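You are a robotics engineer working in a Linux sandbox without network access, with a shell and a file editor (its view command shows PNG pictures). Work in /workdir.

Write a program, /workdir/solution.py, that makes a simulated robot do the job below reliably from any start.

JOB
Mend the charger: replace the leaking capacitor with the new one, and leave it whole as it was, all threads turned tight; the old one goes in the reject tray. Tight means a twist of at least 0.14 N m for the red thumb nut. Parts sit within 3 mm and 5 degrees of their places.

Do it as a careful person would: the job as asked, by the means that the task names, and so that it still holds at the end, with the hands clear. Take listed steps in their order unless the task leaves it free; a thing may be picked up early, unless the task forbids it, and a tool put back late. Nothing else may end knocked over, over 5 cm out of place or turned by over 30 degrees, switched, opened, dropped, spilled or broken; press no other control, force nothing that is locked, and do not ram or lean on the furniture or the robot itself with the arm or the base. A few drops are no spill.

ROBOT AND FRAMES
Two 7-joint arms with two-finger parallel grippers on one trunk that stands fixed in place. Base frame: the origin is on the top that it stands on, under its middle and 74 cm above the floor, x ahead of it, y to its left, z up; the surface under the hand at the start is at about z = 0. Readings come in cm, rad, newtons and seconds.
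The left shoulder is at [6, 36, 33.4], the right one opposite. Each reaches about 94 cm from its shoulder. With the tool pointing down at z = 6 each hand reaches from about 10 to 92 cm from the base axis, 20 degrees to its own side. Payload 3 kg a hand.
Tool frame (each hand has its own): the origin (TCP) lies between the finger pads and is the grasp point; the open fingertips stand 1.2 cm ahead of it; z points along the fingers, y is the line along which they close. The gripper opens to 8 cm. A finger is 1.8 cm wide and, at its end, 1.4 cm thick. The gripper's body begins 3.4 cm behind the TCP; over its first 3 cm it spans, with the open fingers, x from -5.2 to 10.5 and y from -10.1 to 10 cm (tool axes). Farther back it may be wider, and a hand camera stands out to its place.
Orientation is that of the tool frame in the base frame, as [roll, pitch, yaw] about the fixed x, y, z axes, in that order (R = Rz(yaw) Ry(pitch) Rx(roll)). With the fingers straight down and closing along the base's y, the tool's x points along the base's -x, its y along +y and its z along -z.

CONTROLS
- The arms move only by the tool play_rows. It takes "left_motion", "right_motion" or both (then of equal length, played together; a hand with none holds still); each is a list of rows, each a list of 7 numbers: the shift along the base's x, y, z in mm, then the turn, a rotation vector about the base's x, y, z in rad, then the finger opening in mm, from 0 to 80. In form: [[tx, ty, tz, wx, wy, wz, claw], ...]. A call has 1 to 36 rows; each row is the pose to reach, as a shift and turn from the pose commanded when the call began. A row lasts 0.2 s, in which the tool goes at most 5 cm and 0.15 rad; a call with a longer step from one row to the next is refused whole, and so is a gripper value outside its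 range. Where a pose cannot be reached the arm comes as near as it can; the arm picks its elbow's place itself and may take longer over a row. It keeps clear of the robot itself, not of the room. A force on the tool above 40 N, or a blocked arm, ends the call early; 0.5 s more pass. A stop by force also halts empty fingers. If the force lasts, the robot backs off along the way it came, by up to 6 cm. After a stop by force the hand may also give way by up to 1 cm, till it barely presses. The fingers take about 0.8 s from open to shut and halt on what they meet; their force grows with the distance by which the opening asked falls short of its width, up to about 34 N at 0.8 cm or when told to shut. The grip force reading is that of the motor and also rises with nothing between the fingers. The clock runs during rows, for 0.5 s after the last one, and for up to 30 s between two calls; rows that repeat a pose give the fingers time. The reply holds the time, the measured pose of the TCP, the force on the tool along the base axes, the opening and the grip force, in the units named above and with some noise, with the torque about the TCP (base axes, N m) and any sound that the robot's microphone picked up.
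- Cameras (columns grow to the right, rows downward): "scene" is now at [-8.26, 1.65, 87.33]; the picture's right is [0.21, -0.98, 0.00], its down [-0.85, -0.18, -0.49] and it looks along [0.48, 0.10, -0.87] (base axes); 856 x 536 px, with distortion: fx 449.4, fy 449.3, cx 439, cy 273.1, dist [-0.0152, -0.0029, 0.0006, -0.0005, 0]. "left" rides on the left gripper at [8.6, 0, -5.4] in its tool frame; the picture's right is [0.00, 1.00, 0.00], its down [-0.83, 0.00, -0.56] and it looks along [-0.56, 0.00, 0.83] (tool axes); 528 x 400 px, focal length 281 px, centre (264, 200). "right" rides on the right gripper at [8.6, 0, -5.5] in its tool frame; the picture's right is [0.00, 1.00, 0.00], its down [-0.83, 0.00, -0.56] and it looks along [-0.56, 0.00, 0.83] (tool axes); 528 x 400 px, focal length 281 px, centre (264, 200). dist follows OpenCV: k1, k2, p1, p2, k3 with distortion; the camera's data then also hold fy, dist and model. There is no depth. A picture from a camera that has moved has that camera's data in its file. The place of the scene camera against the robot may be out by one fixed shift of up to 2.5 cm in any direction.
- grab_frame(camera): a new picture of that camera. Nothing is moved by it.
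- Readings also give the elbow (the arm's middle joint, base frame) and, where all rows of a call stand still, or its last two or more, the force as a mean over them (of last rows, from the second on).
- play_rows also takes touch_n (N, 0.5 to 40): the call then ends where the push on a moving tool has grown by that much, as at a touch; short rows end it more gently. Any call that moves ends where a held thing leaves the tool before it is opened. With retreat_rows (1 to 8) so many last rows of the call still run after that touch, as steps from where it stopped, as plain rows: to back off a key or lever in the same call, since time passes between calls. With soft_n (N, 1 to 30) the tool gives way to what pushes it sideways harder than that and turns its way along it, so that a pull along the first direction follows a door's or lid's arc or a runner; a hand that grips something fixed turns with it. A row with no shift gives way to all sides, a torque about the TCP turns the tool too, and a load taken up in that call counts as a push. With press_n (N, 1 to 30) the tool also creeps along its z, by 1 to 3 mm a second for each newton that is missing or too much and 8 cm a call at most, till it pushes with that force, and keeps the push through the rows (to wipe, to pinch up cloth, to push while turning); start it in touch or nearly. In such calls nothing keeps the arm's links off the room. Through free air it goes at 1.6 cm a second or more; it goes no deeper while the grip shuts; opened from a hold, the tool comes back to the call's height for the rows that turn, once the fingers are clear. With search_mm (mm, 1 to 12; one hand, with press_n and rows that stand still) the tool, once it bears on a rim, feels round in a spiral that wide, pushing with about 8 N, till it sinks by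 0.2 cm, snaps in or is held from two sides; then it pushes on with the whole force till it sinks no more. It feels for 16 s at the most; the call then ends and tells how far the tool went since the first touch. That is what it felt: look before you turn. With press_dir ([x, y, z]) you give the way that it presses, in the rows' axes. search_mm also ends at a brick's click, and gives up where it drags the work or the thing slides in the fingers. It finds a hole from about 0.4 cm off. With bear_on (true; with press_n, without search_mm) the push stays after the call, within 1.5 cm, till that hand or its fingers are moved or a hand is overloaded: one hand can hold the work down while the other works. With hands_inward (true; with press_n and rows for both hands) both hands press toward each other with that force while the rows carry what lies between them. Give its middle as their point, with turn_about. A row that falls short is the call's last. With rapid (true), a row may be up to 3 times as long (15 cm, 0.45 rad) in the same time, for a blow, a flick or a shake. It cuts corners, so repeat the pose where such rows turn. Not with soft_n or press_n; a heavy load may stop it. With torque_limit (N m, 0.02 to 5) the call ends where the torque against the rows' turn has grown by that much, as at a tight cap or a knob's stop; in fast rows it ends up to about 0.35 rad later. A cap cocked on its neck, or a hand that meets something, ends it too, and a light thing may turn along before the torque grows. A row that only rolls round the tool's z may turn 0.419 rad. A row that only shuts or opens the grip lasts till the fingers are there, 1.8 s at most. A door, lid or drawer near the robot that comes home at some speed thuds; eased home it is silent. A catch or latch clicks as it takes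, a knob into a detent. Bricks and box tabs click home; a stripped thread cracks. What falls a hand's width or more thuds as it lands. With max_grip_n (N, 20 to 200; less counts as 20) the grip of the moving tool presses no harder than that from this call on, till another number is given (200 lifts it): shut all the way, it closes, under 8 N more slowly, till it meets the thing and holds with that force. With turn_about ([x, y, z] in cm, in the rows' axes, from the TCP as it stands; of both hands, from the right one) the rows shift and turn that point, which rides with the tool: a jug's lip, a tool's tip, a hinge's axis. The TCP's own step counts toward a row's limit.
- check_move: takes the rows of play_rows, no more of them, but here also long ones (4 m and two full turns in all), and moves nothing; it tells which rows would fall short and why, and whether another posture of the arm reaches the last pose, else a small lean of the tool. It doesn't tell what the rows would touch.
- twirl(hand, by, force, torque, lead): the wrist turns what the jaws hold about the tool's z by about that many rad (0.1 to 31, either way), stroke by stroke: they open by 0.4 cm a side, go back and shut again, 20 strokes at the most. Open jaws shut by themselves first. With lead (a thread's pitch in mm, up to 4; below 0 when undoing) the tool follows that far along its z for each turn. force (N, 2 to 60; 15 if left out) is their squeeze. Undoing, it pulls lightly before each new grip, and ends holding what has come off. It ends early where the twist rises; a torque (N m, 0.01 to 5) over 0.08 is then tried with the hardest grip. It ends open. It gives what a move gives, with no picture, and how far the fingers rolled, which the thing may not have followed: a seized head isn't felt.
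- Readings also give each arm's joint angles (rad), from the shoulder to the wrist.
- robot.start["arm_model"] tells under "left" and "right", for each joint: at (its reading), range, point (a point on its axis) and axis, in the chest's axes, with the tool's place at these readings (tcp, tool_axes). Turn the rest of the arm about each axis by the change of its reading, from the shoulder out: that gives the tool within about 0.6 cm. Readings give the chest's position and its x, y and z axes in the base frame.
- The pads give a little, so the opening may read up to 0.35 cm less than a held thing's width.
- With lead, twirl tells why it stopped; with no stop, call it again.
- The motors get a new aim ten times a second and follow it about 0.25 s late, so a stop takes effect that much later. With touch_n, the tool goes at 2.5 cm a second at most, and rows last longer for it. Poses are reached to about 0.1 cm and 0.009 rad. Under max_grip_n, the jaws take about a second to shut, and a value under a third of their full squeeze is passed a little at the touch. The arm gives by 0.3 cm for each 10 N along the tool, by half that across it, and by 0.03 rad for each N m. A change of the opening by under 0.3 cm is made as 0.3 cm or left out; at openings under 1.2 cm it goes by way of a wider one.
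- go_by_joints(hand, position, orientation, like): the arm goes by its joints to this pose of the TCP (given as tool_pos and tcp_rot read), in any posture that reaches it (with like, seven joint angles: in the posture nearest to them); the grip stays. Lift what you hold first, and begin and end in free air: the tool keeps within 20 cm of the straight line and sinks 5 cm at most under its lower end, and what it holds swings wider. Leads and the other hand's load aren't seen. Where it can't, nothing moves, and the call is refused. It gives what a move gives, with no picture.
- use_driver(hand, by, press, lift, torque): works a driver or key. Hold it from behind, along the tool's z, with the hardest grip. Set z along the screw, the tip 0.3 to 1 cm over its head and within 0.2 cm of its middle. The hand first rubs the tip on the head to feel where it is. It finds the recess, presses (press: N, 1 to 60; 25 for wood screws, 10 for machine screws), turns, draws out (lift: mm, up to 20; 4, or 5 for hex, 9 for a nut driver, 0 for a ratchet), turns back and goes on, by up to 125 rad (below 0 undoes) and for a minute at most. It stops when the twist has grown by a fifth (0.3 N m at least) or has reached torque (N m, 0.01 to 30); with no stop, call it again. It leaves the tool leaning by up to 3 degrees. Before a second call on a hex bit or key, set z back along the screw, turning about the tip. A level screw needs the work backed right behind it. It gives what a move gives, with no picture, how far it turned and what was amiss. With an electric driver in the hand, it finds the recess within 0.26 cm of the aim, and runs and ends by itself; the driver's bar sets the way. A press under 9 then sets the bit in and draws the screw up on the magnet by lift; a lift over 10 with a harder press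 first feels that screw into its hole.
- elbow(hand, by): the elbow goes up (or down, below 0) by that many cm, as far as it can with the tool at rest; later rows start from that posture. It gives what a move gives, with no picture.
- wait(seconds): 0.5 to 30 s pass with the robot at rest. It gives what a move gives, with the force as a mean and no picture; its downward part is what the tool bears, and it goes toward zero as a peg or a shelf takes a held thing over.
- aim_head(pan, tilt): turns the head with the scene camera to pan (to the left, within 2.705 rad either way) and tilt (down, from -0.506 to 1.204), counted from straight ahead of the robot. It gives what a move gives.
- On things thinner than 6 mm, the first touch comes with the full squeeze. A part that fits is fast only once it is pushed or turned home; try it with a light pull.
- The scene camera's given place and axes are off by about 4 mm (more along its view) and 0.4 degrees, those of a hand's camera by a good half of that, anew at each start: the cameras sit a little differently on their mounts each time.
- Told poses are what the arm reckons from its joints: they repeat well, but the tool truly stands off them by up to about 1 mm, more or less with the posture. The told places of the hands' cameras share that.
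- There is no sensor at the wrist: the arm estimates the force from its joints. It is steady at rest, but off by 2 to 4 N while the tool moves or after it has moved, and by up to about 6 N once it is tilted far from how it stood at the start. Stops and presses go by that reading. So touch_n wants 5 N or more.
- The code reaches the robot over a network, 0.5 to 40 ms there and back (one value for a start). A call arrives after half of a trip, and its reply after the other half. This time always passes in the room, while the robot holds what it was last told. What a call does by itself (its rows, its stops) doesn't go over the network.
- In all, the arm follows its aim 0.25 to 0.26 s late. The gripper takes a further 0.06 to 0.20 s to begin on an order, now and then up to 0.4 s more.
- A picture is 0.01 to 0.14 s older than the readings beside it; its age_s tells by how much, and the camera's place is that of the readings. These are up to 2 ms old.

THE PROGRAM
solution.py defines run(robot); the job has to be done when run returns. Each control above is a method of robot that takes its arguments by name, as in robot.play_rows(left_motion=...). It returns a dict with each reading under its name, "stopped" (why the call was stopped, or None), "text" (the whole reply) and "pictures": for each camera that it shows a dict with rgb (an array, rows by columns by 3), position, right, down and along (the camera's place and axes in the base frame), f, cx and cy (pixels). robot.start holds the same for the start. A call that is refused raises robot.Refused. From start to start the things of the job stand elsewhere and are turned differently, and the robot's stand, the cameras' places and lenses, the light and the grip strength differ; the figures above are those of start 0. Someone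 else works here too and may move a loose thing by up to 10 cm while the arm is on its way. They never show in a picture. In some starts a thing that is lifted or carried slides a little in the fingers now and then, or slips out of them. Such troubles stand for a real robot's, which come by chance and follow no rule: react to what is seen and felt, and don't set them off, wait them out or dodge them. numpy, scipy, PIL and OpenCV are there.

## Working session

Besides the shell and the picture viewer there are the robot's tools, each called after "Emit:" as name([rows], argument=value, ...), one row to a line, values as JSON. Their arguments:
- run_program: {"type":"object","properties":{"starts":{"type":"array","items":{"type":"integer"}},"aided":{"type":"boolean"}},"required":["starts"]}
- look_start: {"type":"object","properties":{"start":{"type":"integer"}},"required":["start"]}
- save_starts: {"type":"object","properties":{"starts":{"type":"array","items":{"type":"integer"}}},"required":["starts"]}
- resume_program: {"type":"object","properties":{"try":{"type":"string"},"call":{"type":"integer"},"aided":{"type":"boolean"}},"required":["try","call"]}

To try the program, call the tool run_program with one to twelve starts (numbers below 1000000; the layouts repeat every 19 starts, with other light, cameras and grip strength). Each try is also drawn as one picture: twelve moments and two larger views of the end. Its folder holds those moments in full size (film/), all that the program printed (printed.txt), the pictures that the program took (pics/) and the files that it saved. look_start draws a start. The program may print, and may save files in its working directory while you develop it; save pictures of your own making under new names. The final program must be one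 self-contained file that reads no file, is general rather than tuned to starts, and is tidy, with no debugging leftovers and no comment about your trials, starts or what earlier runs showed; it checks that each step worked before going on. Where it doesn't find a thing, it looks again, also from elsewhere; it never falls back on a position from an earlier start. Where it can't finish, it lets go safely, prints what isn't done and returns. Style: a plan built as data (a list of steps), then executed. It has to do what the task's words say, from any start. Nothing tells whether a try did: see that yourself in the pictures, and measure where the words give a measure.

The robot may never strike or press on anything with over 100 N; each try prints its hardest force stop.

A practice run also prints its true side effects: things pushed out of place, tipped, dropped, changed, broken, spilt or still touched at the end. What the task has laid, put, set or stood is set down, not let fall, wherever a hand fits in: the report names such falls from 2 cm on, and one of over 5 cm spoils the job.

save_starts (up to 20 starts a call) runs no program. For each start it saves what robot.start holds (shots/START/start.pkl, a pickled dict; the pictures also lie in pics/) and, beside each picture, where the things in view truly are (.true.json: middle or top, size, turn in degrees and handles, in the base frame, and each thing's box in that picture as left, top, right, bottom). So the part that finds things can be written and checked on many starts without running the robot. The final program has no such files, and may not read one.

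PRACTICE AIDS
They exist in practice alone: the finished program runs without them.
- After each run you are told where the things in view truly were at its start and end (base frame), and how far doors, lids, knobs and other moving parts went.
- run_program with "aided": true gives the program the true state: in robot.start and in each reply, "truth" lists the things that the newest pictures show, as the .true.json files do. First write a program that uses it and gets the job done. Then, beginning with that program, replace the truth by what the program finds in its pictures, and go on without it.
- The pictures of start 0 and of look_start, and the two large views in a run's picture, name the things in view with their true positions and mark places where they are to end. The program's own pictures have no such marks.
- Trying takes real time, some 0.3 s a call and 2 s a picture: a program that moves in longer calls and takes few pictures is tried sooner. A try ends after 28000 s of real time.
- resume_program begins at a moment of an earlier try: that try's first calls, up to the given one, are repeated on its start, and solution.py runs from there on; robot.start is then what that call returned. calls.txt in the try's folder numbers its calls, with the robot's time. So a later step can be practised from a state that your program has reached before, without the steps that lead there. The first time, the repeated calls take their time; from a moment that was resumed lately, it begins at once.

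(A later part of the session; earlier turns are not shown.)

```bash
cd /workdir && cat src/c_view.py src/d_parts.py
```

```text
# ---------------------------------------------------------------- pictures

# Hue (degrees), saturation and lightness of each material, in log colour ratios against the mat.
COLOURS = {
    "mat": ((-165, -118), (0.14, 0.40), (-1.5, 1.0)),
    "green": ((-165, -115), (0.45, 9.0), (-2.0, 1.0)),
    "red": ((-24, 20), (0.40, 9.0), (-2.0, 1.5)),
    "orange": ((-50, -10), (0.45, 9.0), (-1.8, 1.5)),
    "brown": ((-90, -35), (0.22, 9.0), (-2.5, -0.1)),
    "beige": ((-115, -30), (0.04, 0.35), (-0.9, 1.5)),
    "steel blue": ((130, 175), (0.15, 0.65), (-1.5, 1.0)),
    "blue": ((95, 142), (0.50, 9.0), (-2.0, 1.0)),
    "grey": ((-180, 180), (0.0, 0.10), (-0.9, 1.0)),
    "white": ((-180, 180), (0.0, 0.22), (0.05, 3.0)),
}
CONTRASTS = {"darker": -1, "lighter": 1}
MAT_TINT = np.array([-0.19, -0.15])


def tints(rgb):
    """Log red and log blue over green, and log brightness."""
    smooth = cv2.GaussianBlur(rgb.astype(np.float32), (0, 0), 1.0) + 4
    return np.log(np.dstack([smooth[..., 0] / smooth[..., 1], smooth[..., 2] / smooth[..., 1],
                             smooth.mean(axis=2)]))


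def mat_colour(rgb):
    """The commonest greenish colour in a picture, which serves as the white balance."""
    values = tints(rgb).reshape(-1, 3)
    values = values[(values[:, 0] + values[:, 1] < -0.18) & (values[:, 2] > 3.2)]
    centre = np.median(values, axis=0)
    for radius in (0.15, 0.08, 0.05):
        centre = np.median(values[np.linalg.norm(values[:, :2] - centre[:2], axis=1) < radius], axis=0)
    return centre


def hull_of(pixels):
    return cv2.convexHull(pixels.astype(np.float32), returnPoints=False)[:, 0]


class View:
    """A picture of a hand camera, with the pose that it was taken from."""

    def __init__(self, picture, arm):
        self.arm, self.tool, self.gap = arm, arm.pose, arm.gap
        self.rgb = picture["rgb"]
        self.smooth = cv2.GaussianBlur(self.rgb.astype(np.float32), (0, 0), 0.7)
        self.focal, self.centre = picture["f"], np.array([picture["cx"], picture["cy"]]) - 0.5
        self.told = shift(*picture["position"])
        axes = np.array([picture[name] for name in ("right", "down", "along")]).T
        self.told[:3, :3] = Rotation.from_matrix(axes).as_matrix()
        self.masks = {}
        self.hidden = self.cover([carry(self.tool, finger) for finger in fingers(self.gap)])

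    def ignoring(self, part):
        """This view without the pixels that a part covers."""
        grown = cv2.dilate(self.cover(part.solids).view(np.uint8), np.ones((15, 15), np.uint8))
        self.hidden = self.hidden | (grown > 0)
        return self

    @property
    def camera(self):
        return self.told @ nudge(self.arm.mount)

    def project(self, points, camera=None):
        """Pixels of points in the base frame; those behind the camera land far outside."""
        local = carry(inverse(self.camera if camera is None else camera), points)
        return self.centre + self.focal * local[..., :2] / np.maximum(local[..., 2:], 0.01)

    def at_level(self, pixel, z):
        """The point at height z that a pixel shows."""
        camera = self.camera
        ray = camera[:3, :3] @ np.r_[(pixel - self.centre) / self.focal, 1.0]
        return place_of(camera) + ray * (z - camera[2, 3]) / min(ray[2], -1e-3)

    def cover(self, solids):
        """The mask of the pixels that these convex solids cover."""
        mask = np.zeros(self.rgb.shape[:2], np.uint8)
        for corners in solids:
            pixels = np.clip(self.project(corners), -5000, 5000)
            cv2.fillConvexPoly(mask, (8 * pixels[hull_of(pixels)]).round().astype(np.int32), 1, shift=3)
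        return mask > 0

    def mask(self, colour):
        """The pixels of a material."""
        if not self.masks:
            tint = tints(self.rgb) - self.arm.white
            red, blue = tint[..., 0] + MAT_TINT[0], tint[..., 1] + MAT_TINT[1]
            values = np.degrees(np.arctan2(blue, red)), np.hypot(red, blue), tint[..., 2]
            for name, ranges in COLOURS.items():
                self.masks[name] = np.all([(low <= value) & (value <= high)
                                           for value, (low, high) in zip(values, ranges)], axis=0)
        return self.masks[colour]

    def read(self, mask, pixels, beyond=False):
        """A mask's values at the pixels."""
        return map_coordinates(mask.view(np.uint8), [pixels[..., 1], pixels[..., 0]], order=0,
                               cval=beyond) > 0

    def bare_mat(self):
        """The pixels that lie well within a wide stretch of mat."""
        mask = cv2.erode((self.mask("mat") & ~self.hidden).view(np.uint8), np.ones((5, 5), np.uint8))
        _, labels, stats, _ = cv2.connectedComponentsWithStats(mask)
        return (mask > 0) & (stats[labels, cv2.CC_STAT_AREA] > 2500)

    def edges(self, pixels, normals, inside, outside, reach):
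        """How far along each normal the one material gives way to the other; NaN where it does not."""
        steps = np.arange(-reach - 3, reach + 3.1, 0.5)
        line = pixels[:, None] + steps[None, :, None] * normals[:, None]
        colour = cv2.remap(self.smooth, line.astype(np.float32), None, cv2.INTER_CUBIC)
        slope = np.linalg.norm(np.gradient(colour, 0.5, axis=1), axis=2)
        if inside == "any":
            fits = slope[:, 6:-6] > 2
        elif inside in CONTRASTS:
            fits = CONTRASTS[inside] * (colour[:, 3:-9, 0] - colour[:, 9:-3, 0]) > 8
        else:
            within = self.read(self.mask(inside), line)
            beyond = self.read(self.mask(outside), line) if outside else ~within
            fits = (within[:, :-12] | within[:, 2:-10]) & (beyond[:, 12:] | beyond[:, 10:-2])
        fits &= ~self.read(self.hidden, line[:, 8:-4], beyond=True)
        before, peak, after = slope[:, 5:-7], slope[:, 6:-6], slope[:, 7:-5]
        merit = peak * fits * (peak >= before) * (peak > after) / (1 + (steps[6:-6] / reach) ** 2)
        best = np.arange(len(pixels)), merit.argmax(axis=1)
        bend = np.minimum(before[best] + after[best] - 2 * peak[best], -1e-6)
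        offset = steps[6:-6][best[1]] + 0.25 * (before[best] - after[best]) / bend
        return np.where(merit[best] > 1.0, offset, np.nan)


# ---------------------------------------------------------------- fitting outlines

Patch = namedtuple("Patch", "corners colour around", defaults=(None, None))


def outline(view, patches, pose):
    """For each patch, points on its visible outline (part frame), their pixels and outward normals.

    Patches are convex and listed from the bottom up. A flat one shows only from above.
    """
    eye = carry(inverse(pose), place_of(view.camera))
    shown = [patch for patch in patches if np.ptp(patch.corners[:, 2]) > 0 or eye[2] > patch.corners[0, 2]]
    if eye[2] < 0:
        shown.reverse()
    rims = []
    for patch in shown:
        pixels = np.clip(view.project(carry(pose, patch.corners)), -5000, 5000)
        order = hull_of(pixels)
        rims.append((patch.corners[np.r_[order, order[0]]], pixels[np.r_[order, order[0]]]))
    for index, (patch, (corners, rim)) in enumerate(zip(shown, rims)):
        sides = np.diff(rim, axis=0)
        run = np.r_[0, np.cumsum(np.linalg.norm(sides, axis=1))]
        along = np.interp(np.arange(1.0, run[-1], 3.0), run, np.arange(len(run)))
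        side, part = along.astype(int), (along % 1)[:, None]
        points = corners[side] * (1 - part) + corners[side + 1] * part
        pixels = view.project(carry(pose, points))
        normals = unit(sides[side] @ [[0, -1], [1, 0]])
        keep = ~view.read(view.hidden, pixels + normals, beyond=True)
        for other, (_, cover) in enumerate(rims):
            if other > index or (other < index and shown[other].colour == patch.colour):
                edge = np.diff(cover, axis=0) @ [[0, -1], [1, 0]]
                probe = pixels + 2 * normals
                keep &= (probe @ edge.T > (cover[:-1] * edge).sum(axis=1)).any(axis=1)
        if patch.colour and keep.any():
            yield patch, points[keep], pixels[keep], normals[keep]


Fit = namedtuple("Fit", "pose support merit mount", defaults=(0.0, 0.0, None))


def fit(patches, pose, views, slack, frame=None, mount_slack=(0,) * 6, reaches=(10, 5, 3, 2)):
    """Move a part so that its outlines meet the edges in the views.

    slack holds how far it may plausibly shift and turn along the axes of the frame (its own, if
    none is given), mount_slack the same for the camera on its mount. The support is the share of
    the outline that was found in place; the merit also grows with that outline's length.
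    """
    frame = pose if frame is None else frame
    scale = np.r_[slack, mount_slack].astype(float)
    free = scale > 0
    arm = views[0].arm
    mount = arm.mount

    def unpack(values):
        step = np.zeros(12)
        step[free] = values * scale[free]
        return frame @ nudge(step[:6]) @ inverse(frame) @ pose, mount + step[6:]

    def misses(values, matches):
        moved, sitting = unpack(values)
        return np.concatenate([
            ((view.project(carry(moved, points), view.told @ nudge(sitting)) - edge) * normals).sum(axis=1)
            for view, points, edge, normals in matches])

    values, support = np.zeros(free.sum()), 0.0
    for reach in reaches:
        moved, arm.mount = unpack(values)
        matches, total = [], 0
        for view in views:
            for patch, points, pixels, normals in outline(view, patches, moved):
                offsets = view.edges(pixels, normals, patch.colour, patch.around, reach)
                good = np.isfinite(offsets)
                total += len(points)
                matches.append((view, points[good], (pixels + offsets[:, None] * normals)[good], normals[good]))
        arm.mount = mount
        if sum(len(match[1]) for match in matches) < 8:
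            return Fit(pose)

        def cost(values):
            miss = misses(values, matches)
            return np.r_[miss / np.sqrt(1 + (4 * miss / reach) ** 2) / 1.5, values]
        values = least_squares(cost, values, max_nfev=12, xtol=1e-4).x
        support = (np.abs(misses(values, matches)) < 1.2).sum() / total
    moved, sitting = unpack(values)
    return Fit(moved, support, (support - 0.25) * total, sitting)


# ---------------------------------------------------------------- the parts

def box(x, y, z):
    """The corners of a box with these ranges; a single number is a half width."""
    ranges = [(-span, span) if np.isscalar(span) else span for span in (x, y, z)]
    return np.unique(np.array(list(itertools.product(*ranges)), float), axis=0)


def drum(radius, *heights, x=0.0):
    """The corners of an upright cylinder, or with one height of a disc."""
    angles = np.linspace(0, 2 * math.pi, 40, endpoint=False)
    return np.array([(x + radius * math.cos(a), radius * math.sin(a), z) for z in heights for a in angles])


def fingers(gap):
    """The solids of both fingers in the tool frame."""
    half = gap / 2
    tip = box(1.0, (half + 0.3, half + 1.7), (-1.6, 1.3))
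    link = np.vstack([box(1.1, (half + 0.6, half + 2.0), (-0.5, -0.5)),
                      box(1.8, (half + 2.0, half + 6.5), (-4.5, -4.5))])
    return [solid * [1, side, 1] for solid in (tip, link) for side in (-1, 1)]


def hand_points(opening):
    """Points on the underside of the hand in the tool frame: fingers, body, motor and camera."""
    def grid(xs, ys, z):
        return [(x, y, z) for x in xs for y in ys]
    half = opening / 2
    return np.array(
        [point for side in (-1, 1) for out, z in ((0.0, 1.2), (0.7, 1.2), (1.4, 1.2), (2.6, -1.0), (3.9, -2.2))
         for point in grid((-0.9, 0, 0.9), [side * (half + out)], z)]
        + grid((-2.1, -1.0, 0, 1.0, 2.1), np.linspace(-10.2, 10.2, 19), -3.2)
        + grid((-5.3, -4.3, -3.3), (-1.7, -0.8, 0, 0.8, 1.7), -4.3)
        + grid(np.linspace(7.4, 11.4, 5), (-1.5, -0.7, 0, 0.7, 1.5), -4.7))


# A part's frame has its origin in the middle of its foot, z up and x along its length. The
# charger's lies on the bench under the socket, with x along the line of the studs.
STUD, STUD_TOP, SOCKET_TOP = 5.8, 11.3, 2.45
UPRIGHT = np.eye(4)


@dataclass(eq=False)
class Kind:
    """The shape of a part and how it is handled."""

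    patches: list
    mark: tuple             # the colour by which it is spotted, and the patch that has it
    period: float           # the turn about z after which it looks the same; 0 if it is round
    rests: list             # the poses in which it can lie on the bench
    grip: float = 0.0       # the height of the grasp point above its foot
    width: float = 0.0      # the gap of the fingers on it
    opening: float = 0.0    # their gap on the way to it


def on_its_side(radius, length):
    return shift(z=radius) @ turn(y=deg(90)) @ shift(z=-length / 2)


NUT = Kind(
    [Patch(drum(0.71, 0, 0.45), "red"), Patch(drum(1.08, 0.45, 1.36), "red"), Patch(drum(0.26, 1.37), "darker")],
    ("red", 1), 0, [UPRIGHT], grip=1.45, width=2.1, opening=3.4)
GUARD = Kind(
    [Patch(box(7.4, sides, (0, 1.6)), "steel blue") for sides in ((-2.74, -2.54), (2.54, 2.74))]
    + [Patch(box(7.4, 2.74, (1.45, 1.6)), "steel blue")],
    ("steel blue", 2), math.pi, [UPRIGHT], grip=1.65, width=5.45, opening=7.0)
SLEEVE = Kind(
    [Patch(drum(0.75, 0, 3.2), "beige"), Patch(drum(0.285, 3.21), "darker")],
    ("beige", 0), 0, [UPRIGHT, on_its_side(0.75, 3.2)], grip=2.7, width=1.43, opening=2.8)
BOARD = Kind(
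    [Patch(box(7.19, 2.39, (0, 0.16)), "green")]
    + [Patch(drum(0.9, 0.17, x=x), "beige", "green") for x in (-STUD, STUD)]
    + [Patch(box((-3.79, -2.97), 1.32, (0.16, 1.16)), "red"), Patch(box(2.04, 1.49, (0.16, 2.41)), "darker")],
    ("green", 0), 2 * math.pi, [UPRIGHT], grip=1.8, width=2.95, opening=4.4)
BLADES = [Patch(box(0.4, (y - 0.06, y + 0.06), (-0.7, 0)), "lighter") for y in (-0.6, 0.6)]
BLADE_TIPS = [Patch(box(0.4, (y - 0.06, y + 0.06), (-0.7, -0.69)), "lighter") for y in (-0.6, 0.6)]
BLADE_END = BLADE_TIPS + [Patch(drum(1.45, 0.5, 3.95)), Patch(drum(1.43, 0, 0.1), "any")]
BARREL = [Patch(drum(1.48, 0, 3.97), "any")]
NEW_CAPACITOR = Kind(
    BLADES + [Patch(drum(1.46, 0, 3.92), "blue")],
    ("blue", 2), math.pi, [on_its_side(1.5, 4.0)], grip=3.6, width=2.87, opening=4.6)
OLD_CAPACITOR = replace(NEW_CAPACITOR, patches=[Patch(drum(1.45, 0, 3.95), "brown")], mark=("brown", 0))
TRAY = Kind([Patch(box(5.5, 4.5, (0, 2.8)), "orange", "mat")], ("orange", 0), math.pi, [UPRIGHT])
CHARGER = Kind(
    [Patch(box(8.45, (-10.14, 3.72), (0, 1.48)), "grey", "mat"),
     Patch(box(1.5, 1.5, (SOCKET_TOP, SOCKET_TOP)), "lighter"),
     Patch(box((-7.6, -5.4), (-9.2, -5.8), (1.5, 3.2))),
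     Patch(box(2.4, (-9.9, -5.1), (2.5, 6.0))),
     Patch(box(3.9, (-8.7, -6.3), (1.5, 7.17))),
     Patch(box(2.47, (-8.31, -6.64), (7.18, 7.18)), "lighter")]
    + [Patch(drum(0.45, 1.5, 6.7, x=x)) for x in (-STUD, STUD)]
    + [Patch(drum(0.25, 6.7, STUD_TOP, x=x)) for x in (-STUD, STUD)],
    ("white", 5), 2 * math.pi, [UPRIGHT])

# What the charger is made of, from the bottom up, and where each part sits on it.
STACK = {
    "old capacitor": (OLD_CAPACITOR, shift(z=SOCKET_TOP)),
    "new capacitor": (NEW_CAPACITOR, shift(z=SOCKET_TOP)),
    "board": (BOARD, shift(z=6.7)),
    "first sleeve": (SLEEVE, shift(-STUD, 0, 6.86)),
    "second sleeve": (SLEEVE, shift(STUD, 0, 6.86)),
    "guard": (GUARD, shift(z=8.6)),
    "first nut": (NUT, shift(-STUD, 0, 10.23)),
    "second nut": (NUT, shift(STUD, 0, 10.23)),
}


def solids_of(kind, pose):
    return [carry(pose, patch.corners) for patch in kind.patches]


def middle_of(kind, pose):
    corners = np.vstack(solids_of(kind, pose))
    return (corners.min(axis=0) + corners.max(axis=0)) / 2


def is_lying(pose):
    return abs(pose[2, 2]) < 0.7


class Part:
    """A thing of the job and what is known of where it is.

    It rides on a carrier (the charger or an arm) or else lies on the bench. offset is its pose on
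    the carrier or on the bench, and None while that is not known.
    """

    def __init__(self, name, kind, seat=None):
        self.name, self.kind, self.seat = name, kind, seat
        self.carrier, self.offset = None, None
        self.is_ready = False   # whether the hand holds it as it is needed for fitting
        self.parking = None     # the pose on the bench that is kept free for it
        self.lost_over = None   # the place where it last left the fingers

    @property
    def pose(self):
        return self.offset if self.carrier is None else self.carrier.pose @ self.offset

    @property
    def solids(self):
        return solids_of(self.kind, self.pose)

    @property
    def middle(self):
        return middle_of(self.kind, self.pose)

    def rides_on(self, carrier, pose):
        self.carrier = carrier
        self.offset = pose if carrier is None else inverse(carrier.pose) @ pose
```

```bash
cd /workdir && cat src/e_find.py src/g_plan.py
```

```text
# ---------------------------------------------------------------- spotting parts

ON_BENCH = (0.7, 0.7, 0, 0, 0, 0.15)
ANYWHERE = (0.7, 0.7, 0.7, 0.1, 0.1, 0.15)
BASES = (((0, 0), 6.5), ((6, 36), 11.5), ((6, -36), 11.5))
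CELL, CORNER = 0.5, np.array([-4.0, -40.0])
GRID = CORNER + CELL * np.dstack(np.meshgrid(np.arange(140), np.arange(210), indexing="ij"))


def footing(pose):
    """The level frame at the origin of a pose."""
    return shift(*place_of(pose))


def blobs(view, colour):
    """The convex outlines of the patches of a colour."""
    mask = (view.mask(colour) & ~view.hidden).view(np.uint8)
    mask = cv2.morphologyEx(mask, cv2.MORPH_OPEN, np.ones((2, 2), np.uint8))
    contours, _ = cv2.findContours(mask, cv2.RETR_LIST, cv2.CHAIN_APPROX_SIMPLE)
    return [cv2.convexHull(contour)[:, 0].astype(np.float32) for contour in contours
            if cv2.contourArea(contour) > 40 and cv2.contourArea(contour, True) < 0]


def centroid(polygon):
    moments = cv2.moments(polygon)
    return np.array([moments["m10"], moments["m01"]]) / max(moments["m00"], 1e-6)


def guesses(view, kind, floors):
    """Rough poses in which a part would cover one of the blobs of its colour.

    floors holds the levels that it may lie on, each with a mask of where that level is.
    """
    colour, index = kind.mark

    def shape(pose):
        pixels = np.clip(view.project(carry(pose, kind.patches[index].corners)), -5000, 5000)
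        return pixels[hull_of(pixels)].astype(np.float32)

    for blob, rest, (floor, extent) in itertools.product(blobs(view, colour), kind.rests, floors):
        middle = carry(rest, kind.patches[index].corners).mean(axis=0)
        spot, area = view.at_level(centroid(blob), floor + middle[2]), cv2.contourArea(blob)
        if not values_at(extent, spot[None], beyond=False)[0]:
            continue
        poses = [level(*spot, yaw) @ shift(*-middle) @ rest for yaw in np.arange(0, math.pi, deg(7.5))]
        if not 0.4 < area / max(cv2.contourArea(shape(poses[0])), 1.0) < 2.5:
            continue
        common = np.array([cv2.intersectConvexConvex(blob, shape(pose))[0] for pose in poses])
        overlap = common / (area + np.array([cv2.contourArea(shape(pose)) for pose in poses]) - common)
        if overlap.max() > 0.5:
            yield from lookalikes(kind, poses[overlap.argmax()], spot)


def lookalikes(kind, pose, middle):
    """A pose and those with the same rough outline: turned end for end, or rolled over."""
    ends = [pose, shift(*middle) @ turn(z=math.pi) @ shift(*-middle) @ pose]
    if is_lying(pose) and kind.period:
        return [end @ turn(z=deg(roll)) for end in ends for roll in (0, 45, 90, 135)]
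    return ends if kind.period > math.pi else ends[:1]


def shape_of(thing, riders):
    """The patches of a thing and of the parts that ride on it."""
    return thing.kind.patches + [patch._replace(corners=carry(part.offset, patch.corners))
                                 for part in riders for patch in part.kind.patches]


class Bench:
    """What is known of the bench: the things of the job, and where there is room."""

    def __init__(self):
        self.charger, self.tray = Part("charger", CHARGER), Part("reject tray", TRAY)
        self.parts = {name: Part(name, kind, seat) for name, (kind, seat) in STACK.items()}
        for part in self.parts.values():
            if part.kind is not NEW_CAPACITOR:
                part.carrier, part.offset = self.charger, part.seat
        self.heights = np.full(GRID.shape[:2], 30.0, np.float32)

    def riders(self, thing):
        return [part for part in self.parts.values() if part.carrier is thing]

    def placed(self):
        """The things whose places on the bench or the charger are known."""
        return [thing for thing in (self.charger, self.tray, *self.parts.values())
                if thing.offset is not None and not isinstance(thing.carrier, Arm)]

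    def floors(self):
        """The levels that a part may have fallen on: the low parts of the bench, and the tops of things."""
        tops = [(solid[:, 2].max(), cells_under(solid, margin=2)) for thing in self.placed()
                if thing is not self.tray for solid in thing.solids]
        return [(0.0, self.relief() < 10)] + tops

    def recognise(self, thing, view, fallen=False):
        """The pose in which the view shows a thing, or None; a fallen one may lie on top of others."""
        patches, last = shape_of(thing, self.riders(thing)), thing.pose
        twins = [part.middle for part in self.placed() if part.kind is thing.kind and part is not thing]

        def best(poses, least):
            fits = [fit(patches, pose, [view], ANYWHERE if fallen else ON_BENCH, footing(pose)) for pose in poses]
            fits = [found for found in fits if found.support >= least
                    and all(np.linalg.norm(twin - middle_of(thing.kind, found.pose)) > 1.4 for twin in twins)]
            return max(fits, key=lambda found: found.merit, default=Fit(None))

        least = 0.6 if fallen else 0.5
        found = best([] if last is None else lookalikes(thing.kind, last, thing.middle), least)
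        if found.support < 0.75:
            floors = self.floors() if fallen else [(0.0, np.ones(GRID.shape[:2], bool))]
            found = max(found, best(guesses(view, thing.kind, floors), least), key=lambda found: found.merit)
        if found.pose is None:
            return None
        reversed_ = last is not None and abs(wrap(yaw_of(found.pose) - yaw_of(last))) > math.pi / 2
        return found.pose @ turn(z=math.pi) if reversed_ and thing.kind is GUARD else found.pose

    def note(self, view):
        """Lower the height map wherever the view shows free air with the mat behind it."""
        bare = view.bare_mat()
        for z in (0, 1, 2, 3, 4, 5, 7, 10):
            free = view.read(bare, view.project(np.dstack([GRID, np.full(GRID.shape[:2], z)])))
            self.heights[free] = np.minimum(self.heights[free], z)

    def relief(self, without=None):
        """The height map, with the known things drawn in at their present places.

        Views from above cannot bound the height of narrow things such as leads; they count as low.
        """
        wide = cv2.morphologyEx(self.heights, cv2.MORPH_OPEN, np.ones((15, 15), np.uint8))
        heights = cv2.dilate(np.maximum(wide, np.minimum(self.heights, 2.5)), np.ones((3, 3), np.uint8))
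        solids = [(thing, solid) for thing in self.placed() for solid in thing.solids]
        for _, solid in solids:
            heights[cells_under(solid, margin=3)] = 0
        for centre, radius in BASES:
            heights[np.linalg.norm(GRID - centre, axis=2) < radius] = 30
        return piled_up(heights, [solid for thing, solid in solids if thing is not without])


def cells_under(solid, margin):
    mask = np.zeros(GRID.shape[:2], np.uint8)
    cells = ((solid[hull_of(solid[:, :2]), :2] - CORNER) / CELL).round().astype(np.int32)
    cv2.fillConvexPoly(mask, cells[:, ::-1].copy(), 1)
    return cv2.dilate(mask, np.ones((3, 3), np.uint8), iterations=margin) > 0


def piled_up(relief, solids):
    for solid in solids:
        relief = np.maximum(relief, cells_under(solid, margin=1) * (solid[:, 2].max() + 0.2))
    return relief


def values_at(layer, points, beyond):
    """What a map of the bench holds under the points."""
    cells = ((points[:, :2] - CORNER) / CELL).round().astype(int)
    inside = ((cells >= 0) & (cells < layer.shape)).all(axis=1)
    return np.where(inside, layer[tuple((cells * inside[:, None]).T)], beyond)


def clash(relief, points):
    """How deep the points dip into a height map, all told."""
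    return np.maximum(values_at(relief, points, beyond=30) - np.maximum(points[:, 2], 0), 0).sum()


# ---------------------------------------------------------------- the plan

Step = namedtuple("Step", "words action part", defaults=(None,))

PLAN = [
    Step("look over the bench", Mender.survey),
    Step("measure the camera's mount", Mender.calibrate),
    Step("choose where to put the parts down", Mender.share_out_the_mat),
    Step("undo the first thumb nut", Mender.take_off, "first nut"),
    Step("undo the second thumb nut", Mender.take_off, "second nut"),
    Step("lift off the guard", Mender.take_off, "guard"),
    Step("lift off the first sleeve", Mender.take_off, "first sleeve"),
    Step("lift off the second sleeve", Mender.take_off, "second sleeve"),
    Step("lift off the board", Mender.take_off, "board"),
    Step("put the leaking capacitor in the reject tray", Mender.discard, "old capacitor"),
    Step("plug in the new capacitor", Mender.plug_in, "new capacitor"),
    Step("put the board back", Mender.put_back, "board"),
    Step("put the second sleeve back", Mender.put_back, "second sleeve"),
    Step("put the first sleeve back", Mender.put_back, "first sleeve"),
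    Step("put the guard back", Mender.put_back, "guard"),
    Step("turn the second thumb nut tight", Mender.screw_on, "second nut"),
    Step("turn the first thumb nut tight", Mender.screw_on, "first nut"),
    Step("take the hands away", Mender.stand_back),
]
TRIES = 4


def carry_out(mender, step):
    """Do one step, trying again after a trouble; tell whether it is done."""
    for attempt in range(TRIES):
        try:
            if attempt:
                mender.recover()
            step.action(mender, *([step.part] if step.part else []))
            return True
        except Trouble as trouble:
            print(f"While trying to {step.words}: {trouble}.")
    return False


def run(robot):
    mender = Mender(robot)
    for number, step in enumerate(PLAN):
        if not carry_out(mender, step):
            print("Not done: " + "; ".join(left.words for left in PLAN[number:-1]) + ".")
            return
    print("The charger is mended.")
```

```bash
cd /workdir && cat src/f_work.py
```

```text
# ---------------------------------------------------------------- the work

def camera_at(x, y, z, yaw, tilt=0.0):
    """The tool pose that brings the camera to a place, looking ahead along the yaw."""
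    return level(x, y, z, yaw) @ turn(y=tilt) @ FLIP @ shift(-8.6, 0, 5.45)


def raised(pose, by):
    return shift(z=by) @ pose


AHEAD = deg(90)     # the right hand's handiest yaw
LOOKOUTS = [camera_at(x, y, z, deg(yaw), deg(tilt)) for x, y, z, yaw, tilt in (
    (26, -6, 40, 90, 25), (30, 17, 35, 90, 5), (38, 12, 35, 180, 10),
    (36, -10, 35, 180, 10), (34, 26, 33, 150, 10), (16, 12, 36, 30, 15), (40, 0, 38, 90, 20))]
CALIBRATION = ((225, 8, 23.5), (180, 7, 26), (135, 9, 23.5), (45, 7, 26), (5, 8, 23.5), (90, 11, 23.5))
HAND_OVER = level(38, 0, 28, -AHEAD) @ turn(y=deg(-45)) @ FLIP
IN_HAND = (0.5, 0.2, 0.5, 0.01, 0.15, 0.01)
SKEW = deg(35)      # the hand's turn from the line of the studs that clears them at the socket
STROKE = 2.7        # the wrist's turn in one stroke on a nut
TOUCH = 7.0         # N
LEAD = 1.0          # mm a turn
TIGHT = 0.2         # N m


def grasps(kind, pose):
    """Tool poses that grip a part on the bench, the one that allows fitting it first."""
    if not is_lying(pose):
        angles = (0, 180) if kind.period else (0, 30, -30, 60, -60, 90, -90, 120, -120, 150, -150, 180)
        return [pose @ level(0, 0, kind.grip, deg(angle)) @ FLIP for angle in angles]
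    yaw = math.atan2(pose[1, 2], pose[0, 2])
    height = max(pose[2, 3] + 0.2, np.vstack(solids_of(kind, pose))[:, 2].min() + 1.45)
    foot, waist = (level(*carry(pose, [0, 0, z])[:2], height, yaw) for z in (min(0.7, kind.grip - 2.3), kind.grip / 2))
    return [foot @ FLIP] + [raised(waist, abs(lean) / 100) @ turn(z=deg(angle)) @ turn(y=deg(lean)) @ FLIP
                            for lean in (0, 25, -25) for angle in (0, 180, 15, -15, 165, -165, 30, -30, 150, -150)]


def awkwardness(arm, tool, kind, relief):
    """How badly a tool pose suits an arm and its open hand; zero if there is room all round."""
    return arm.strain(tool) + clash(relief, carry(tool, hand_points(kind.opening)))


def finger_room(kind, pose):
    """The strip of mat where the fingers go round a part."""
    return carry(grasps(kind, pose)[0], box(0.7, kind.opening / 2 + 1.5, (0, 0))) * [1, 1, 0]


class Mender:
    """The steps of the job."""

    def __init__(self, robot):
        station = Station(robot)
        self.left = Arm(station, "left", RESTING, [0.0, deg(65), deg(130)])
        self.right = Arm(station, "right", TRAVEL, [deg(20)])
        self.bench = Bench()

    # ------------------------------------------------------------ looking

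    def call_on(self, arm):
        """Get one arm ready for work, with the other at rest."""
        (self.left if arm is self.right else self.right).retire()
        arm.wake()

    def can_reach(self, arm, pose):
        self.call_on(arm)
        return arm.can_reach(pose)

    def look_from(self, arm, pose):
        self.call_on(arm)
        arm.fly(pose)
        view = arm.look()
        if arm.load:
            view.ignoring(arm.load)
        self.bench.note(view)
        return view

    def close_views(self, spot, size):
        """Arms and tool poses for views of a spot from nearly above, from several sides."""
        aside = 7.0 if self.right.load and self.right.load.kind in (GUARD, BOARD) else 0.0
        for arm, angle in itertools.product((self.right, self.left), (0, 60, -60, 30, -30, 90, -90, 120)):
            yaw = deg(angle) + (AHEAD if arm is self.right else 0.0)
            pose = level(*spot[:2], 0, yaw) @ camera_at(-3.0 - size, aside, TRAVEL + 5.5, 0)
            if not arm.strain(pose):
                yield arm, pose

    def views_of(self, thing):
        """Close views of a thing, taken one by one as they are asked for."""
        size = np.linalg.norm(np.vstack(thing.solids)[:, :2] - thing.middle[:2], axis=1).max()
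        for arm, pose in self.close_views(thing.middle, size):
            if self.can_reach(arm, pose):
                yield self.look_from(arm, pose)

    def search(self, thing):
        """Look for a thing, first where it was lost and then over the whole bench."""
        fallen = thing.seat is not None
        nearby = [] if thing.lost_over is None else list(self.close_views(thing.lost_over, 5.0))[:3]
        for arm, pose in nearby + [(self.right, lookout) for lookout in LOOKOUTS]:
            if self.can_reach(arm, pose):
                thing.offset = self.bench.recognise(thing, self.look_from(arm, pose), fallen)
                if thing.offset is not None and (not fallen or self.triangulate(thing)):
                    return
        raise Trouble(f"the {thing.name} is nowhere to be seen")

    def triangulate(self, part):
        """Measure the height and the tilt of a part from two sides; tell whether it is truly there."""
        views = list(itertools.islice(self.views_of(part), 2))
        if len({view.arm for view in views}) > 1:
            views.pop()
        found = views and fit(part.kind.patches, part.pose, views, ANYWHERE, footing(part.pose), reaches=(20, 10, 5, 3, 2))
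        part.offset = found.pose if found and found.support > 0.5 else None
        return part.offset is not None

    def find(self, thing):
        """Measure from close by where a thing lies, searching for it if it has gone."""
        for _ in range(3):
            if thing.offset is None:
                self.search(thing)
            expected = thing.middle
            sightings = (self.bench.recognise(thing, view) for view in itertools.islice(self.views_of(thing), 2))
            thing.offset = next((pose for pose in sightings if pose is not None), None)
            if thing.offset is not None and np.linalg.norm(thing.middle - expected) < 2.0:
                return
        raise Trouble(f"the {thing.name} was not seen clearly")

    def gauge(self, part):
        """Measure how a part sits in the right hand."""
        patches = BARREL if part.kind is NEW_CAPACITOR else part.kind.patches
        found = fit(patches, part.pose, [self.right.look()], IN_HAND, self.right.pose, reaches=(14, 8, 4, 2))
        if found.support < 0.45:
            raise Trouble(f"the {part.name} was not seen in the fingers")
        part.rides_on(self.right, found.pose)

    def gauge_blades(self, part):
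        """Measure with the left camera how the blades of a held capacitor stand."""
        view = self.left.look()
        poses = [part.pose @ turn(z=deg(roll)) for roll in range(0, 180, 15)]
        fits = [fit(BLADE_END, pose, [view], (0.3, 0.3, 0.3, 0.05, 0.05, 0.2), reaches=(10, 5, 3, 2)) for pose in poses]
        tips = [fit(BLADE_TIPS, found.pose, [view], (0.03, 0.03, 0, 0, 0, 0.03), reaches=(3, 2)) for found in fits]
        found = max(tips, key=lambda found: found.support)
        if found.support < 0.5:
            raise Trouble(f"the blades of the {part.name} were not seen")
        part.rides_on(part.carrier, found.pose)

    # ------------------------------------------------------------ picking and placing

    def close_on(self, arm, part, grasp):
        """Bring the open fingers round a part along their own axis, and shut them on it."""
        if arm.move(grasp @ shift(z=-0.3), stride=0.6, touch=TOUCH + 2):
            raise Trouble(f"the fingers met something on their way to the {part.name}")
        arm.settle(grasp)
        if not -0.3 < arm.grip(part.kind.width - SQUEEZE) - part.kind.width < 0.8:
            arm.grip(part.kind.opening)
            raise Trouble(f"the fingers missed the {part.name}")

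    def take(self, arm, part):
        """Note that a part is in the fingers, which square it and centre it between them."""
        hold = inverse(arm.pose) @ part.pose
        if is_lying(hold) or part.kind in (GUARD, BOARD):
            length = hold[:3, 2 if is_lying(hold) else 0]
            hold = turn(z=-wrap(math.atan2(length[1], length[0]), math.pi)) @ hold
        elif part.kind is not NEW_CAPACITOR:
            hold = hold @ turn(z=-yaw_of(FLIP @ hold))
        part.carrier, part.offset, arm.load = arm, shift(y=-hold[1, 3]) @ hold, part

    def release(self, part, carrier):
        """Let go of a part, which then rides on the carrier, and draw the hand back."""
        arm = part.carrier
        part.rides_on(carrier, part.pose)
        arm.load = None
        arm.grip(part.kind.opening)
        arm.move(arm.pose @ shift(z=-3.0), stride=1.5)

    def taker(self, pose):
        """The hand that fetches a part: what lies on its side has to be passed over."""
        return self.left if is_lying(pose) else self.right

    def pick_up(self, arm, part, grasp):
        """Lift a part off the bench, after a last look that it is still there."""
        part.is_ready = False
        arm.grip(part.kind.opening)
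        arm.fly(raised(grasp, 4.0))
        found = fit(part.kind.patches, part.pose, [arm.look()], ON_BENCH, footing(part.pose), reaches=(20, 10, 5, 2))
        if found.support < 0.35 or np.greater(apart(part.pose, found.pose), (1.0, 0.2)).any():
            raise Trouble(f"the {part.name} is not where it was")
        grasp, part.offset = found.pose @ inverse(part.pose) @ grasp, found.pose
        self.close_on(arm, part, grasp)
        self.take(arm, part)
        self.lift(part)

    def lift(self, part):
        """Raise a held part straight up, feeling its way as long as it may be on the studs."""
        arm, charger = part.carrier, self.bench.charger
        rise = STUD_TOP + 0.5 - part.pose[2, 3]
        if part.kind is OLD_CAPACITOR:
            arm.move(raised(arm.pose, 1.5), stride=0.4)
        elif 0 < rise < 6 and np.linalg.norm((part.middle - place_of(charger.pose))[:2]) < 8:
            if arm.move(raised(arm.pose, rise), stride=0.4, touch=2 * TOUCH):
                self.release(part, charger)
                raise Trouble(f"the {part.name} is stuck")
        arm.move(at_height(arm.pose, TRAVEL))

    def lower(self, part, target):
        """Bring a held part down on what lies under the target pose."""
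        arm = part.carrier
        goal = target @ inverse(part.offset)
        arm.fly(raised(goal, 4.0))
        if arm.move(raised(goal, 0.7), stride=0.6, touch=TOUCH + 2):
            raise Trouble(f"something lies where the {part.name} was to go")
        if not arm.move(raised(goal, -0.8), stride=0.15, touch=TOUCH):
            raise Trouble(f"the {part.name} met nothing to stand on")

    def free_places(self, part, rest, margin=0):
        """Poses on the bare mat from which a part can be fetched, the handiest first."""
        kind, charger, relief = part.kind, self.bench.charger, self.bench.relief(without=part)
        for other in self.bench.parts.values():
            for pose in (other.parking, other.offset if other.carrier is None else None):
                if other is not part and pose is not None:
                    handled_meanwhile = other.seat[2, 3] <= part.seat[2, 3]
                    strips = [finger_room(other.kind, pose)] if handled_meanwhile else []
                    relief = piled_up(relief, solids_of(other.kind, pose) + strips)
        relief = cv2.dilate(relief, np.ones((2 * margin + 1,) * 2, np.uint8))
        x, y = np.abs(np.vstack(solids_of(kind, rest))[:, :2]).max(axis=0) + 0.7
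        area = np.array([(a, b, 0) for a in np.linspace(-x, x, int(3 * x)) for b in np.linspace(-y, y, int(3 * y))])
        near = carry(charger.pose, [12, 6, 0] if x > 5 else [-24, 0, 0]) if part.parking is None else part.parking[:3, 3]
        free = (relief == 0) & (GRID[..., 0] > 11) & (GRID[..., 0] < charger.pose[0, 3] + 11)
        spots = itertools.product(GRID[::2, ::2][free[::2, ::2]], np.radians((0, 30, -30, 60, -60, 90, -90)))
        for spot, angle in sorted(spots, key=lambda pair: math.dist(pair[0], near[:2]) + 6 * abs(pair[1])):
            place = level(*spot, 0, angle if is_lying(rest) else AHEAD + angle)
            if not clash(relief, carry(place, area)):
                if not awkwardness(self.taker(rest), grasps(kind, place @ rest)[0], kind, relief):
                    yield place @ rest

    def set_down(self, part, rest=UPRIGHT):
        """Put a held part on a free place of the mat."""
        arm, relief = part.carrier, self.bench.relief()
        places, guard = self.free_places(part, rest), self.bench.parts["guard"]
        if part.kind is BOARD and guard.carrier is None:
            places = itertools.chain(places, [raised(guard.pose, 1.6)])
        for place in places:
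            tool = place @ inverse(part.offset)
            if not (is_lying(rest) and awkwardness(arm, tool, part.kind, relief)) and self.can_reach(arm, tool):
                arm.fly(at_height(tool, TRAVEL))
                if not is_lying(rest):
                    self.gauge(part)
                self.lower(part, place)
                self.release(part, None)
                part.offset = shift(*(place_of(part.pose) - place_of(place))[:2]) @ place
                return
        raise Trouble(f"there is no room for the {part.name}")

    def choose_grasp(self, part):
        """An arm and a grasp for a part on the bench, and whether it can be fitted from that grasp."""
        relief, options = self.bench.relief(without=part), grasps(part.kind, part.pose)
        proper = options[:1] if part.kind.period or is_lying(part.pose) else options
        choices = [(self.taker(part.pose), grasp, True) for grasp in proper]
        choices += [(arm, grasp, False) for arm in (self.right, self.left) for grasp in options]
        costs = [awkwardness(arm, grasp, part.kind, relief) for arm, grasp, _ in choices]
        for index in np.argsort(costs, kind="stable"):
            if costs[index] < 30 and self.can_reach(*choices[index][:2]):
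                return choices[index]
        raise Trouble(f"neither hand can get at the {part.name}")

    def fetch(self, part):
        """Get a part from wherever it lies into the right hand, held as it is needed for fitting."""
        if part.carrier is self.bench.charger:
            self.detach(part)
        for _ in range(4):
            if part.carrier is self.right and part.is_ready:
                return
            if part.carrier is not None:
                self.set_down(part, part.kind.rests[-1 if is_lying(part.offset) else 0])
            self.find(part)
            arm, grasp, proper = self.choose_grasp(part)
            self.pick_up(arm, part, grasp)
            if proper and arm is self.left:
                self.pass_over(part)
            part.is_ready = proper
        raise Trouble(f"the {part.name} cannot be taken the right way")

    def pass_over(self, part):
        """Give a part that the left hand holds crosswise to the right hand, top first."""
        left, right = self.left, self.right
        left.fly(HAND_OVER)
        if part.kind is NEW_CAPACITOR:
            self.gauge_blades(part)
        along = -part.pose[:3, 2]
        across = unit(np.cross(along, left.pose[:3, 2]))
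        facing = part.pose @ shift(z=part.kind.grip)
        facing[:3, :3] = np.array([np.cross(across, along), across, along]).T
        skew = yaw_of(FLIP @ inverse(facing) @ part.pose)
        roll = min(np.radians(range(-35, 36, 5)), key=lambda roll: abs(abs(wrap(skew + roll, math.pi)) - SKEW) + abs(roll) / 2)
        grasp = facing @ turn(z=roll if part.kind.period else 0.0)
        right.grip(part.kind.opening)
        right.move(grasp @ shift(z=-10), grasp @ shift(z=-3))
        self.close_on(right, part, grasp)
        self.take(right, part)
        left.load = None
        left.grip(part.kind.opening)
        left.move(left.pose @ shift(1.0, 0, -1.5), stride=1.0)
        if part.kind is NEW_CAPACITOR:
            self.gauge_blades(part)
        left.move(left.pose @ shift(4.0, 0, -4.0), stride=1.5)
        self.call_on(right)

    def recover(self):
        """Bring the hands into free air after a trouble, and note a part that has left the fingers."""
        for arm in (self.right, self.left):
            if arm.has_lost_load():
                part, arm.load = arm.load, None
                part.lost_over, part.carrier, part.offset = part.middle, None, None
            if arm.load is None and arm.opening < arm.gap - 0.3:
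                arm.grip(min(arm.gap + 1.2, 8.0))
            if arm.pose[2, 3] < TRAVEL - 1:
                back = arm.pose @ shift(z=-3.0)
                arm.move(back, at_height(back, max(TRAVEL, back[2, 3])), stride=1.0)

    # ------------------------------------------------------------ steps

    def survey(self):
        """Find the charger, the tray and the new capacitor, and see where the mat is bare."""
        views = [self.look_from(self.right, lookout) for lookout in LOOKOUTS[:4]]
        for thing in (self.bench.charger, self.bench.tray, self.bench.parts["new capacitor"]):
            for view in views:
                if thing.offset is None:
                    thing.offset = self.bench.recognise(thing, view)
            if thing.offset is None:
                self.search(thing)

    def calibrate(self):
        """Learn how the right camera sits on its mount, by viewing the charger from all round."""
        charger = self.bench.charger
        if charger.offset is None:
            self.search(charger)
        x, y, _ = place_of(charger.pose)
        poses = [level(x, y, 0, deg(yaw)) @ camera_at(-back, 0, z, 0) for yaw, back, z in CALIBRATION]
        views = [self.look_from(self.right, pose) for pose in poses if not self.right.strain(pose)]
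        patches = shape_of(charger, self.bench.riders(charger))
        found = fit(patches, charger.pose, views, ON_BENCH, mount_slack=(0.3,) * 3 + (0.005,) * 3,
                    reaches=(20, 10, 5, 3, 2))
        if found.support < 0.7:
            charger.offset = None
            raise Trouble("the views of the charger do not agree")
        charger.offset, self.right.mount = found.pose, found.mount

    def share_out_the_mat(self):
        """Keep a place free for each part that will have to be put down, the large ones first."""
        for name in ("guard", "new capacitor", "first nut", "second nut", "first sleeve", "second sleeve", "board"):
            part = self.bench.parts[name]
            places = (place for margin in (1, 0) for place in self.free_places(part, part.kind.rests[0], margin))
            part.parking = next((place for place in itertools.islice(places, 30)
                                 if is_lying(place) or self.right.can_reach(grasps(part.kind, place)[0])), None)

    def unscrew(self, part, grasp):
        """Turn a nut till it comes off its thread."""
        arm = self.right
        for _ in range(6):
            if "come off" in arm.twirl(-31, lead=-LEAD):
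                part.rides_on(part.carrier, raised(part.pose, arm.pose[2, 3] - grasp[2, 3]))
                return
            arm.settle(at_height(grasp, arm.pose[2, 3]))
        raise Trouble(f"the {part.name} does not come off")

    def detach(self, part):
        """Take a part off the charger."""
        arm = self.right
        self.find(self.bench.charger)
        grasp = part.pose @ level(0, 0, part.kind.grip, -SKEW if part.kind is OLD_CAPACITOR else 0.0) @ FLIP
        if part.kind is NUT:
            grasp = arm.rolled(grasp, STROKE / 2)
        arm.grip(part.kind.opening)
        arm.fly(raised(grasp, 2.5))
        self.close_on(arm, part, grasp)
        if part.kind is NUT:
            self.unscrew(part, grasp)
        self.take(arm, part)
        part.is_ready = True
        self.lift(part)

    def take_off(self, name):
        """Take a part off the charger and stand it on the mat."""
        part = self.bench.parts[name]
        self.fetch(part)
        self.set_down(part)

    def discard(self, name):
        """Pull the old capacitor and lay it in the tray."""
        part, tray = self.bench.parts[name], self.bench.tray
        self.fetch(part)
        self.find(tray)
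        relief = self.bench.relief(without=tray)
        yaws = sorted(np.arange(4) * math.pi / 2 + yaw_of(tray.pose), key=lambda yaw: abs(wrap(yaw - AHEAD)))
        for yaw, side in itertools.product(yaws, (1, -1)):
            target = level(*place_of(tray.pose)[:2], 1.15, yaw) @ shift(-1.5 * side) @ turn(y=deg(20) * side)
            tool = target @ inverse(part.offset)
            if not awkwardness(self.right, tool, part.kind, relief) and self.can_reach(self.right, tool):
                self.lower(part, target)
                self.release(part, tray)
                return
        raise Trouble("the hand does not fit over the tray")

    def line_up(self, part):
        """Bring a held part just over its studs or its socket, and tell the tool pose that seats it."""
        arm, charger = self.right, self.bench.charger
        self.find(charger)
        seat = charger.pose @ part.seat
        if part.kind.period == math.pi and abs(yaw_of(FLIP @ part.offset)) > math.pi / 2:
            part.offset = part.offset @ turn(z=math.pi)
        over = at_height(seat, ENTRY[part.name] + 1.0)
        arm.fly(over @ inverse(part.offset))
        self.gauge(part)
        arm.settle(raised(over, -0.6) @ inverse(part.offset))
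        return seat @ inverse(part.offset)

    def slide_home(self, part):
        arm = self.right
        goal = self.line_up(part)
        arm.move(raised(goal, -0.5), stride=0.15, touch=TOUCH + 3)
        return arm.pose[2, 3] - goal[2, 3]

    def put_back(self, name):
        """Put a part onto the studs."""
        part = self.bench.parts[name]
        self.fetch(part)
        if self.slide_home(part) > 0.3:
            raise Trouble(f"the {name} does not go down")
        self.release(part, self.bench.charger)
        part.offset = part.seat

    def plug_in(self, name):
        """Push the new capacitor into the socket."""
        part, arm = self.bench.parts[name], self.right
        self.fetch(part)
        self.slide_home(part)
        arm.play([arm.row(np.eye(4), np.eye(4))] * 3, press_n=20, search_mm=3)
        self.gauge(part)
        self.release(part, self.bench.charger)
        part.offset = part.seat

    def screw_on(self, name):
        """Put a nut on its stud and turn it tight."""
        part, arm = self.bench.parts[name], self.right
        self.fetch(part)
        self.slide_home(part)
        part.rides_on(self.bench.charger, part.pose)
        arm.load = None
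        arm.grip(part.kind.opening)
        grasp = at_height(self.bench.charger.pose @ part.seat @ FLIP, part.pose[2, 3] + part.kind.grip)
        grasp = arm.rolled(grasp, -STROKE / 2)
        for _ in range(5):
            arm.settle(grasp)
            if "stopped" in arm.twirl(31, lead=LEAD, torque=TIGHT):
                break
            grasp = at_height(grasp, arm.pose[2, 3])
        part.offset = part.seat
        arm.grip(part.kind.opening)
        arm.move(raised(arm.pose, 3.0))

    def stand_back(self):
        """Take both hands away."""
        for arm in (self.right, self.left):
            arm.retire()


ENTRY = {"new capacitor": SOCKET_TOP + 0.7, "board": STUD_TOP, "first sleeve": STUD_TOP, "second sleeve": STUD_TOP,
         "guard": STUD_TOP - 1.45, "first nut": STUD_TOP, "second nut": STUD_TOP}
```

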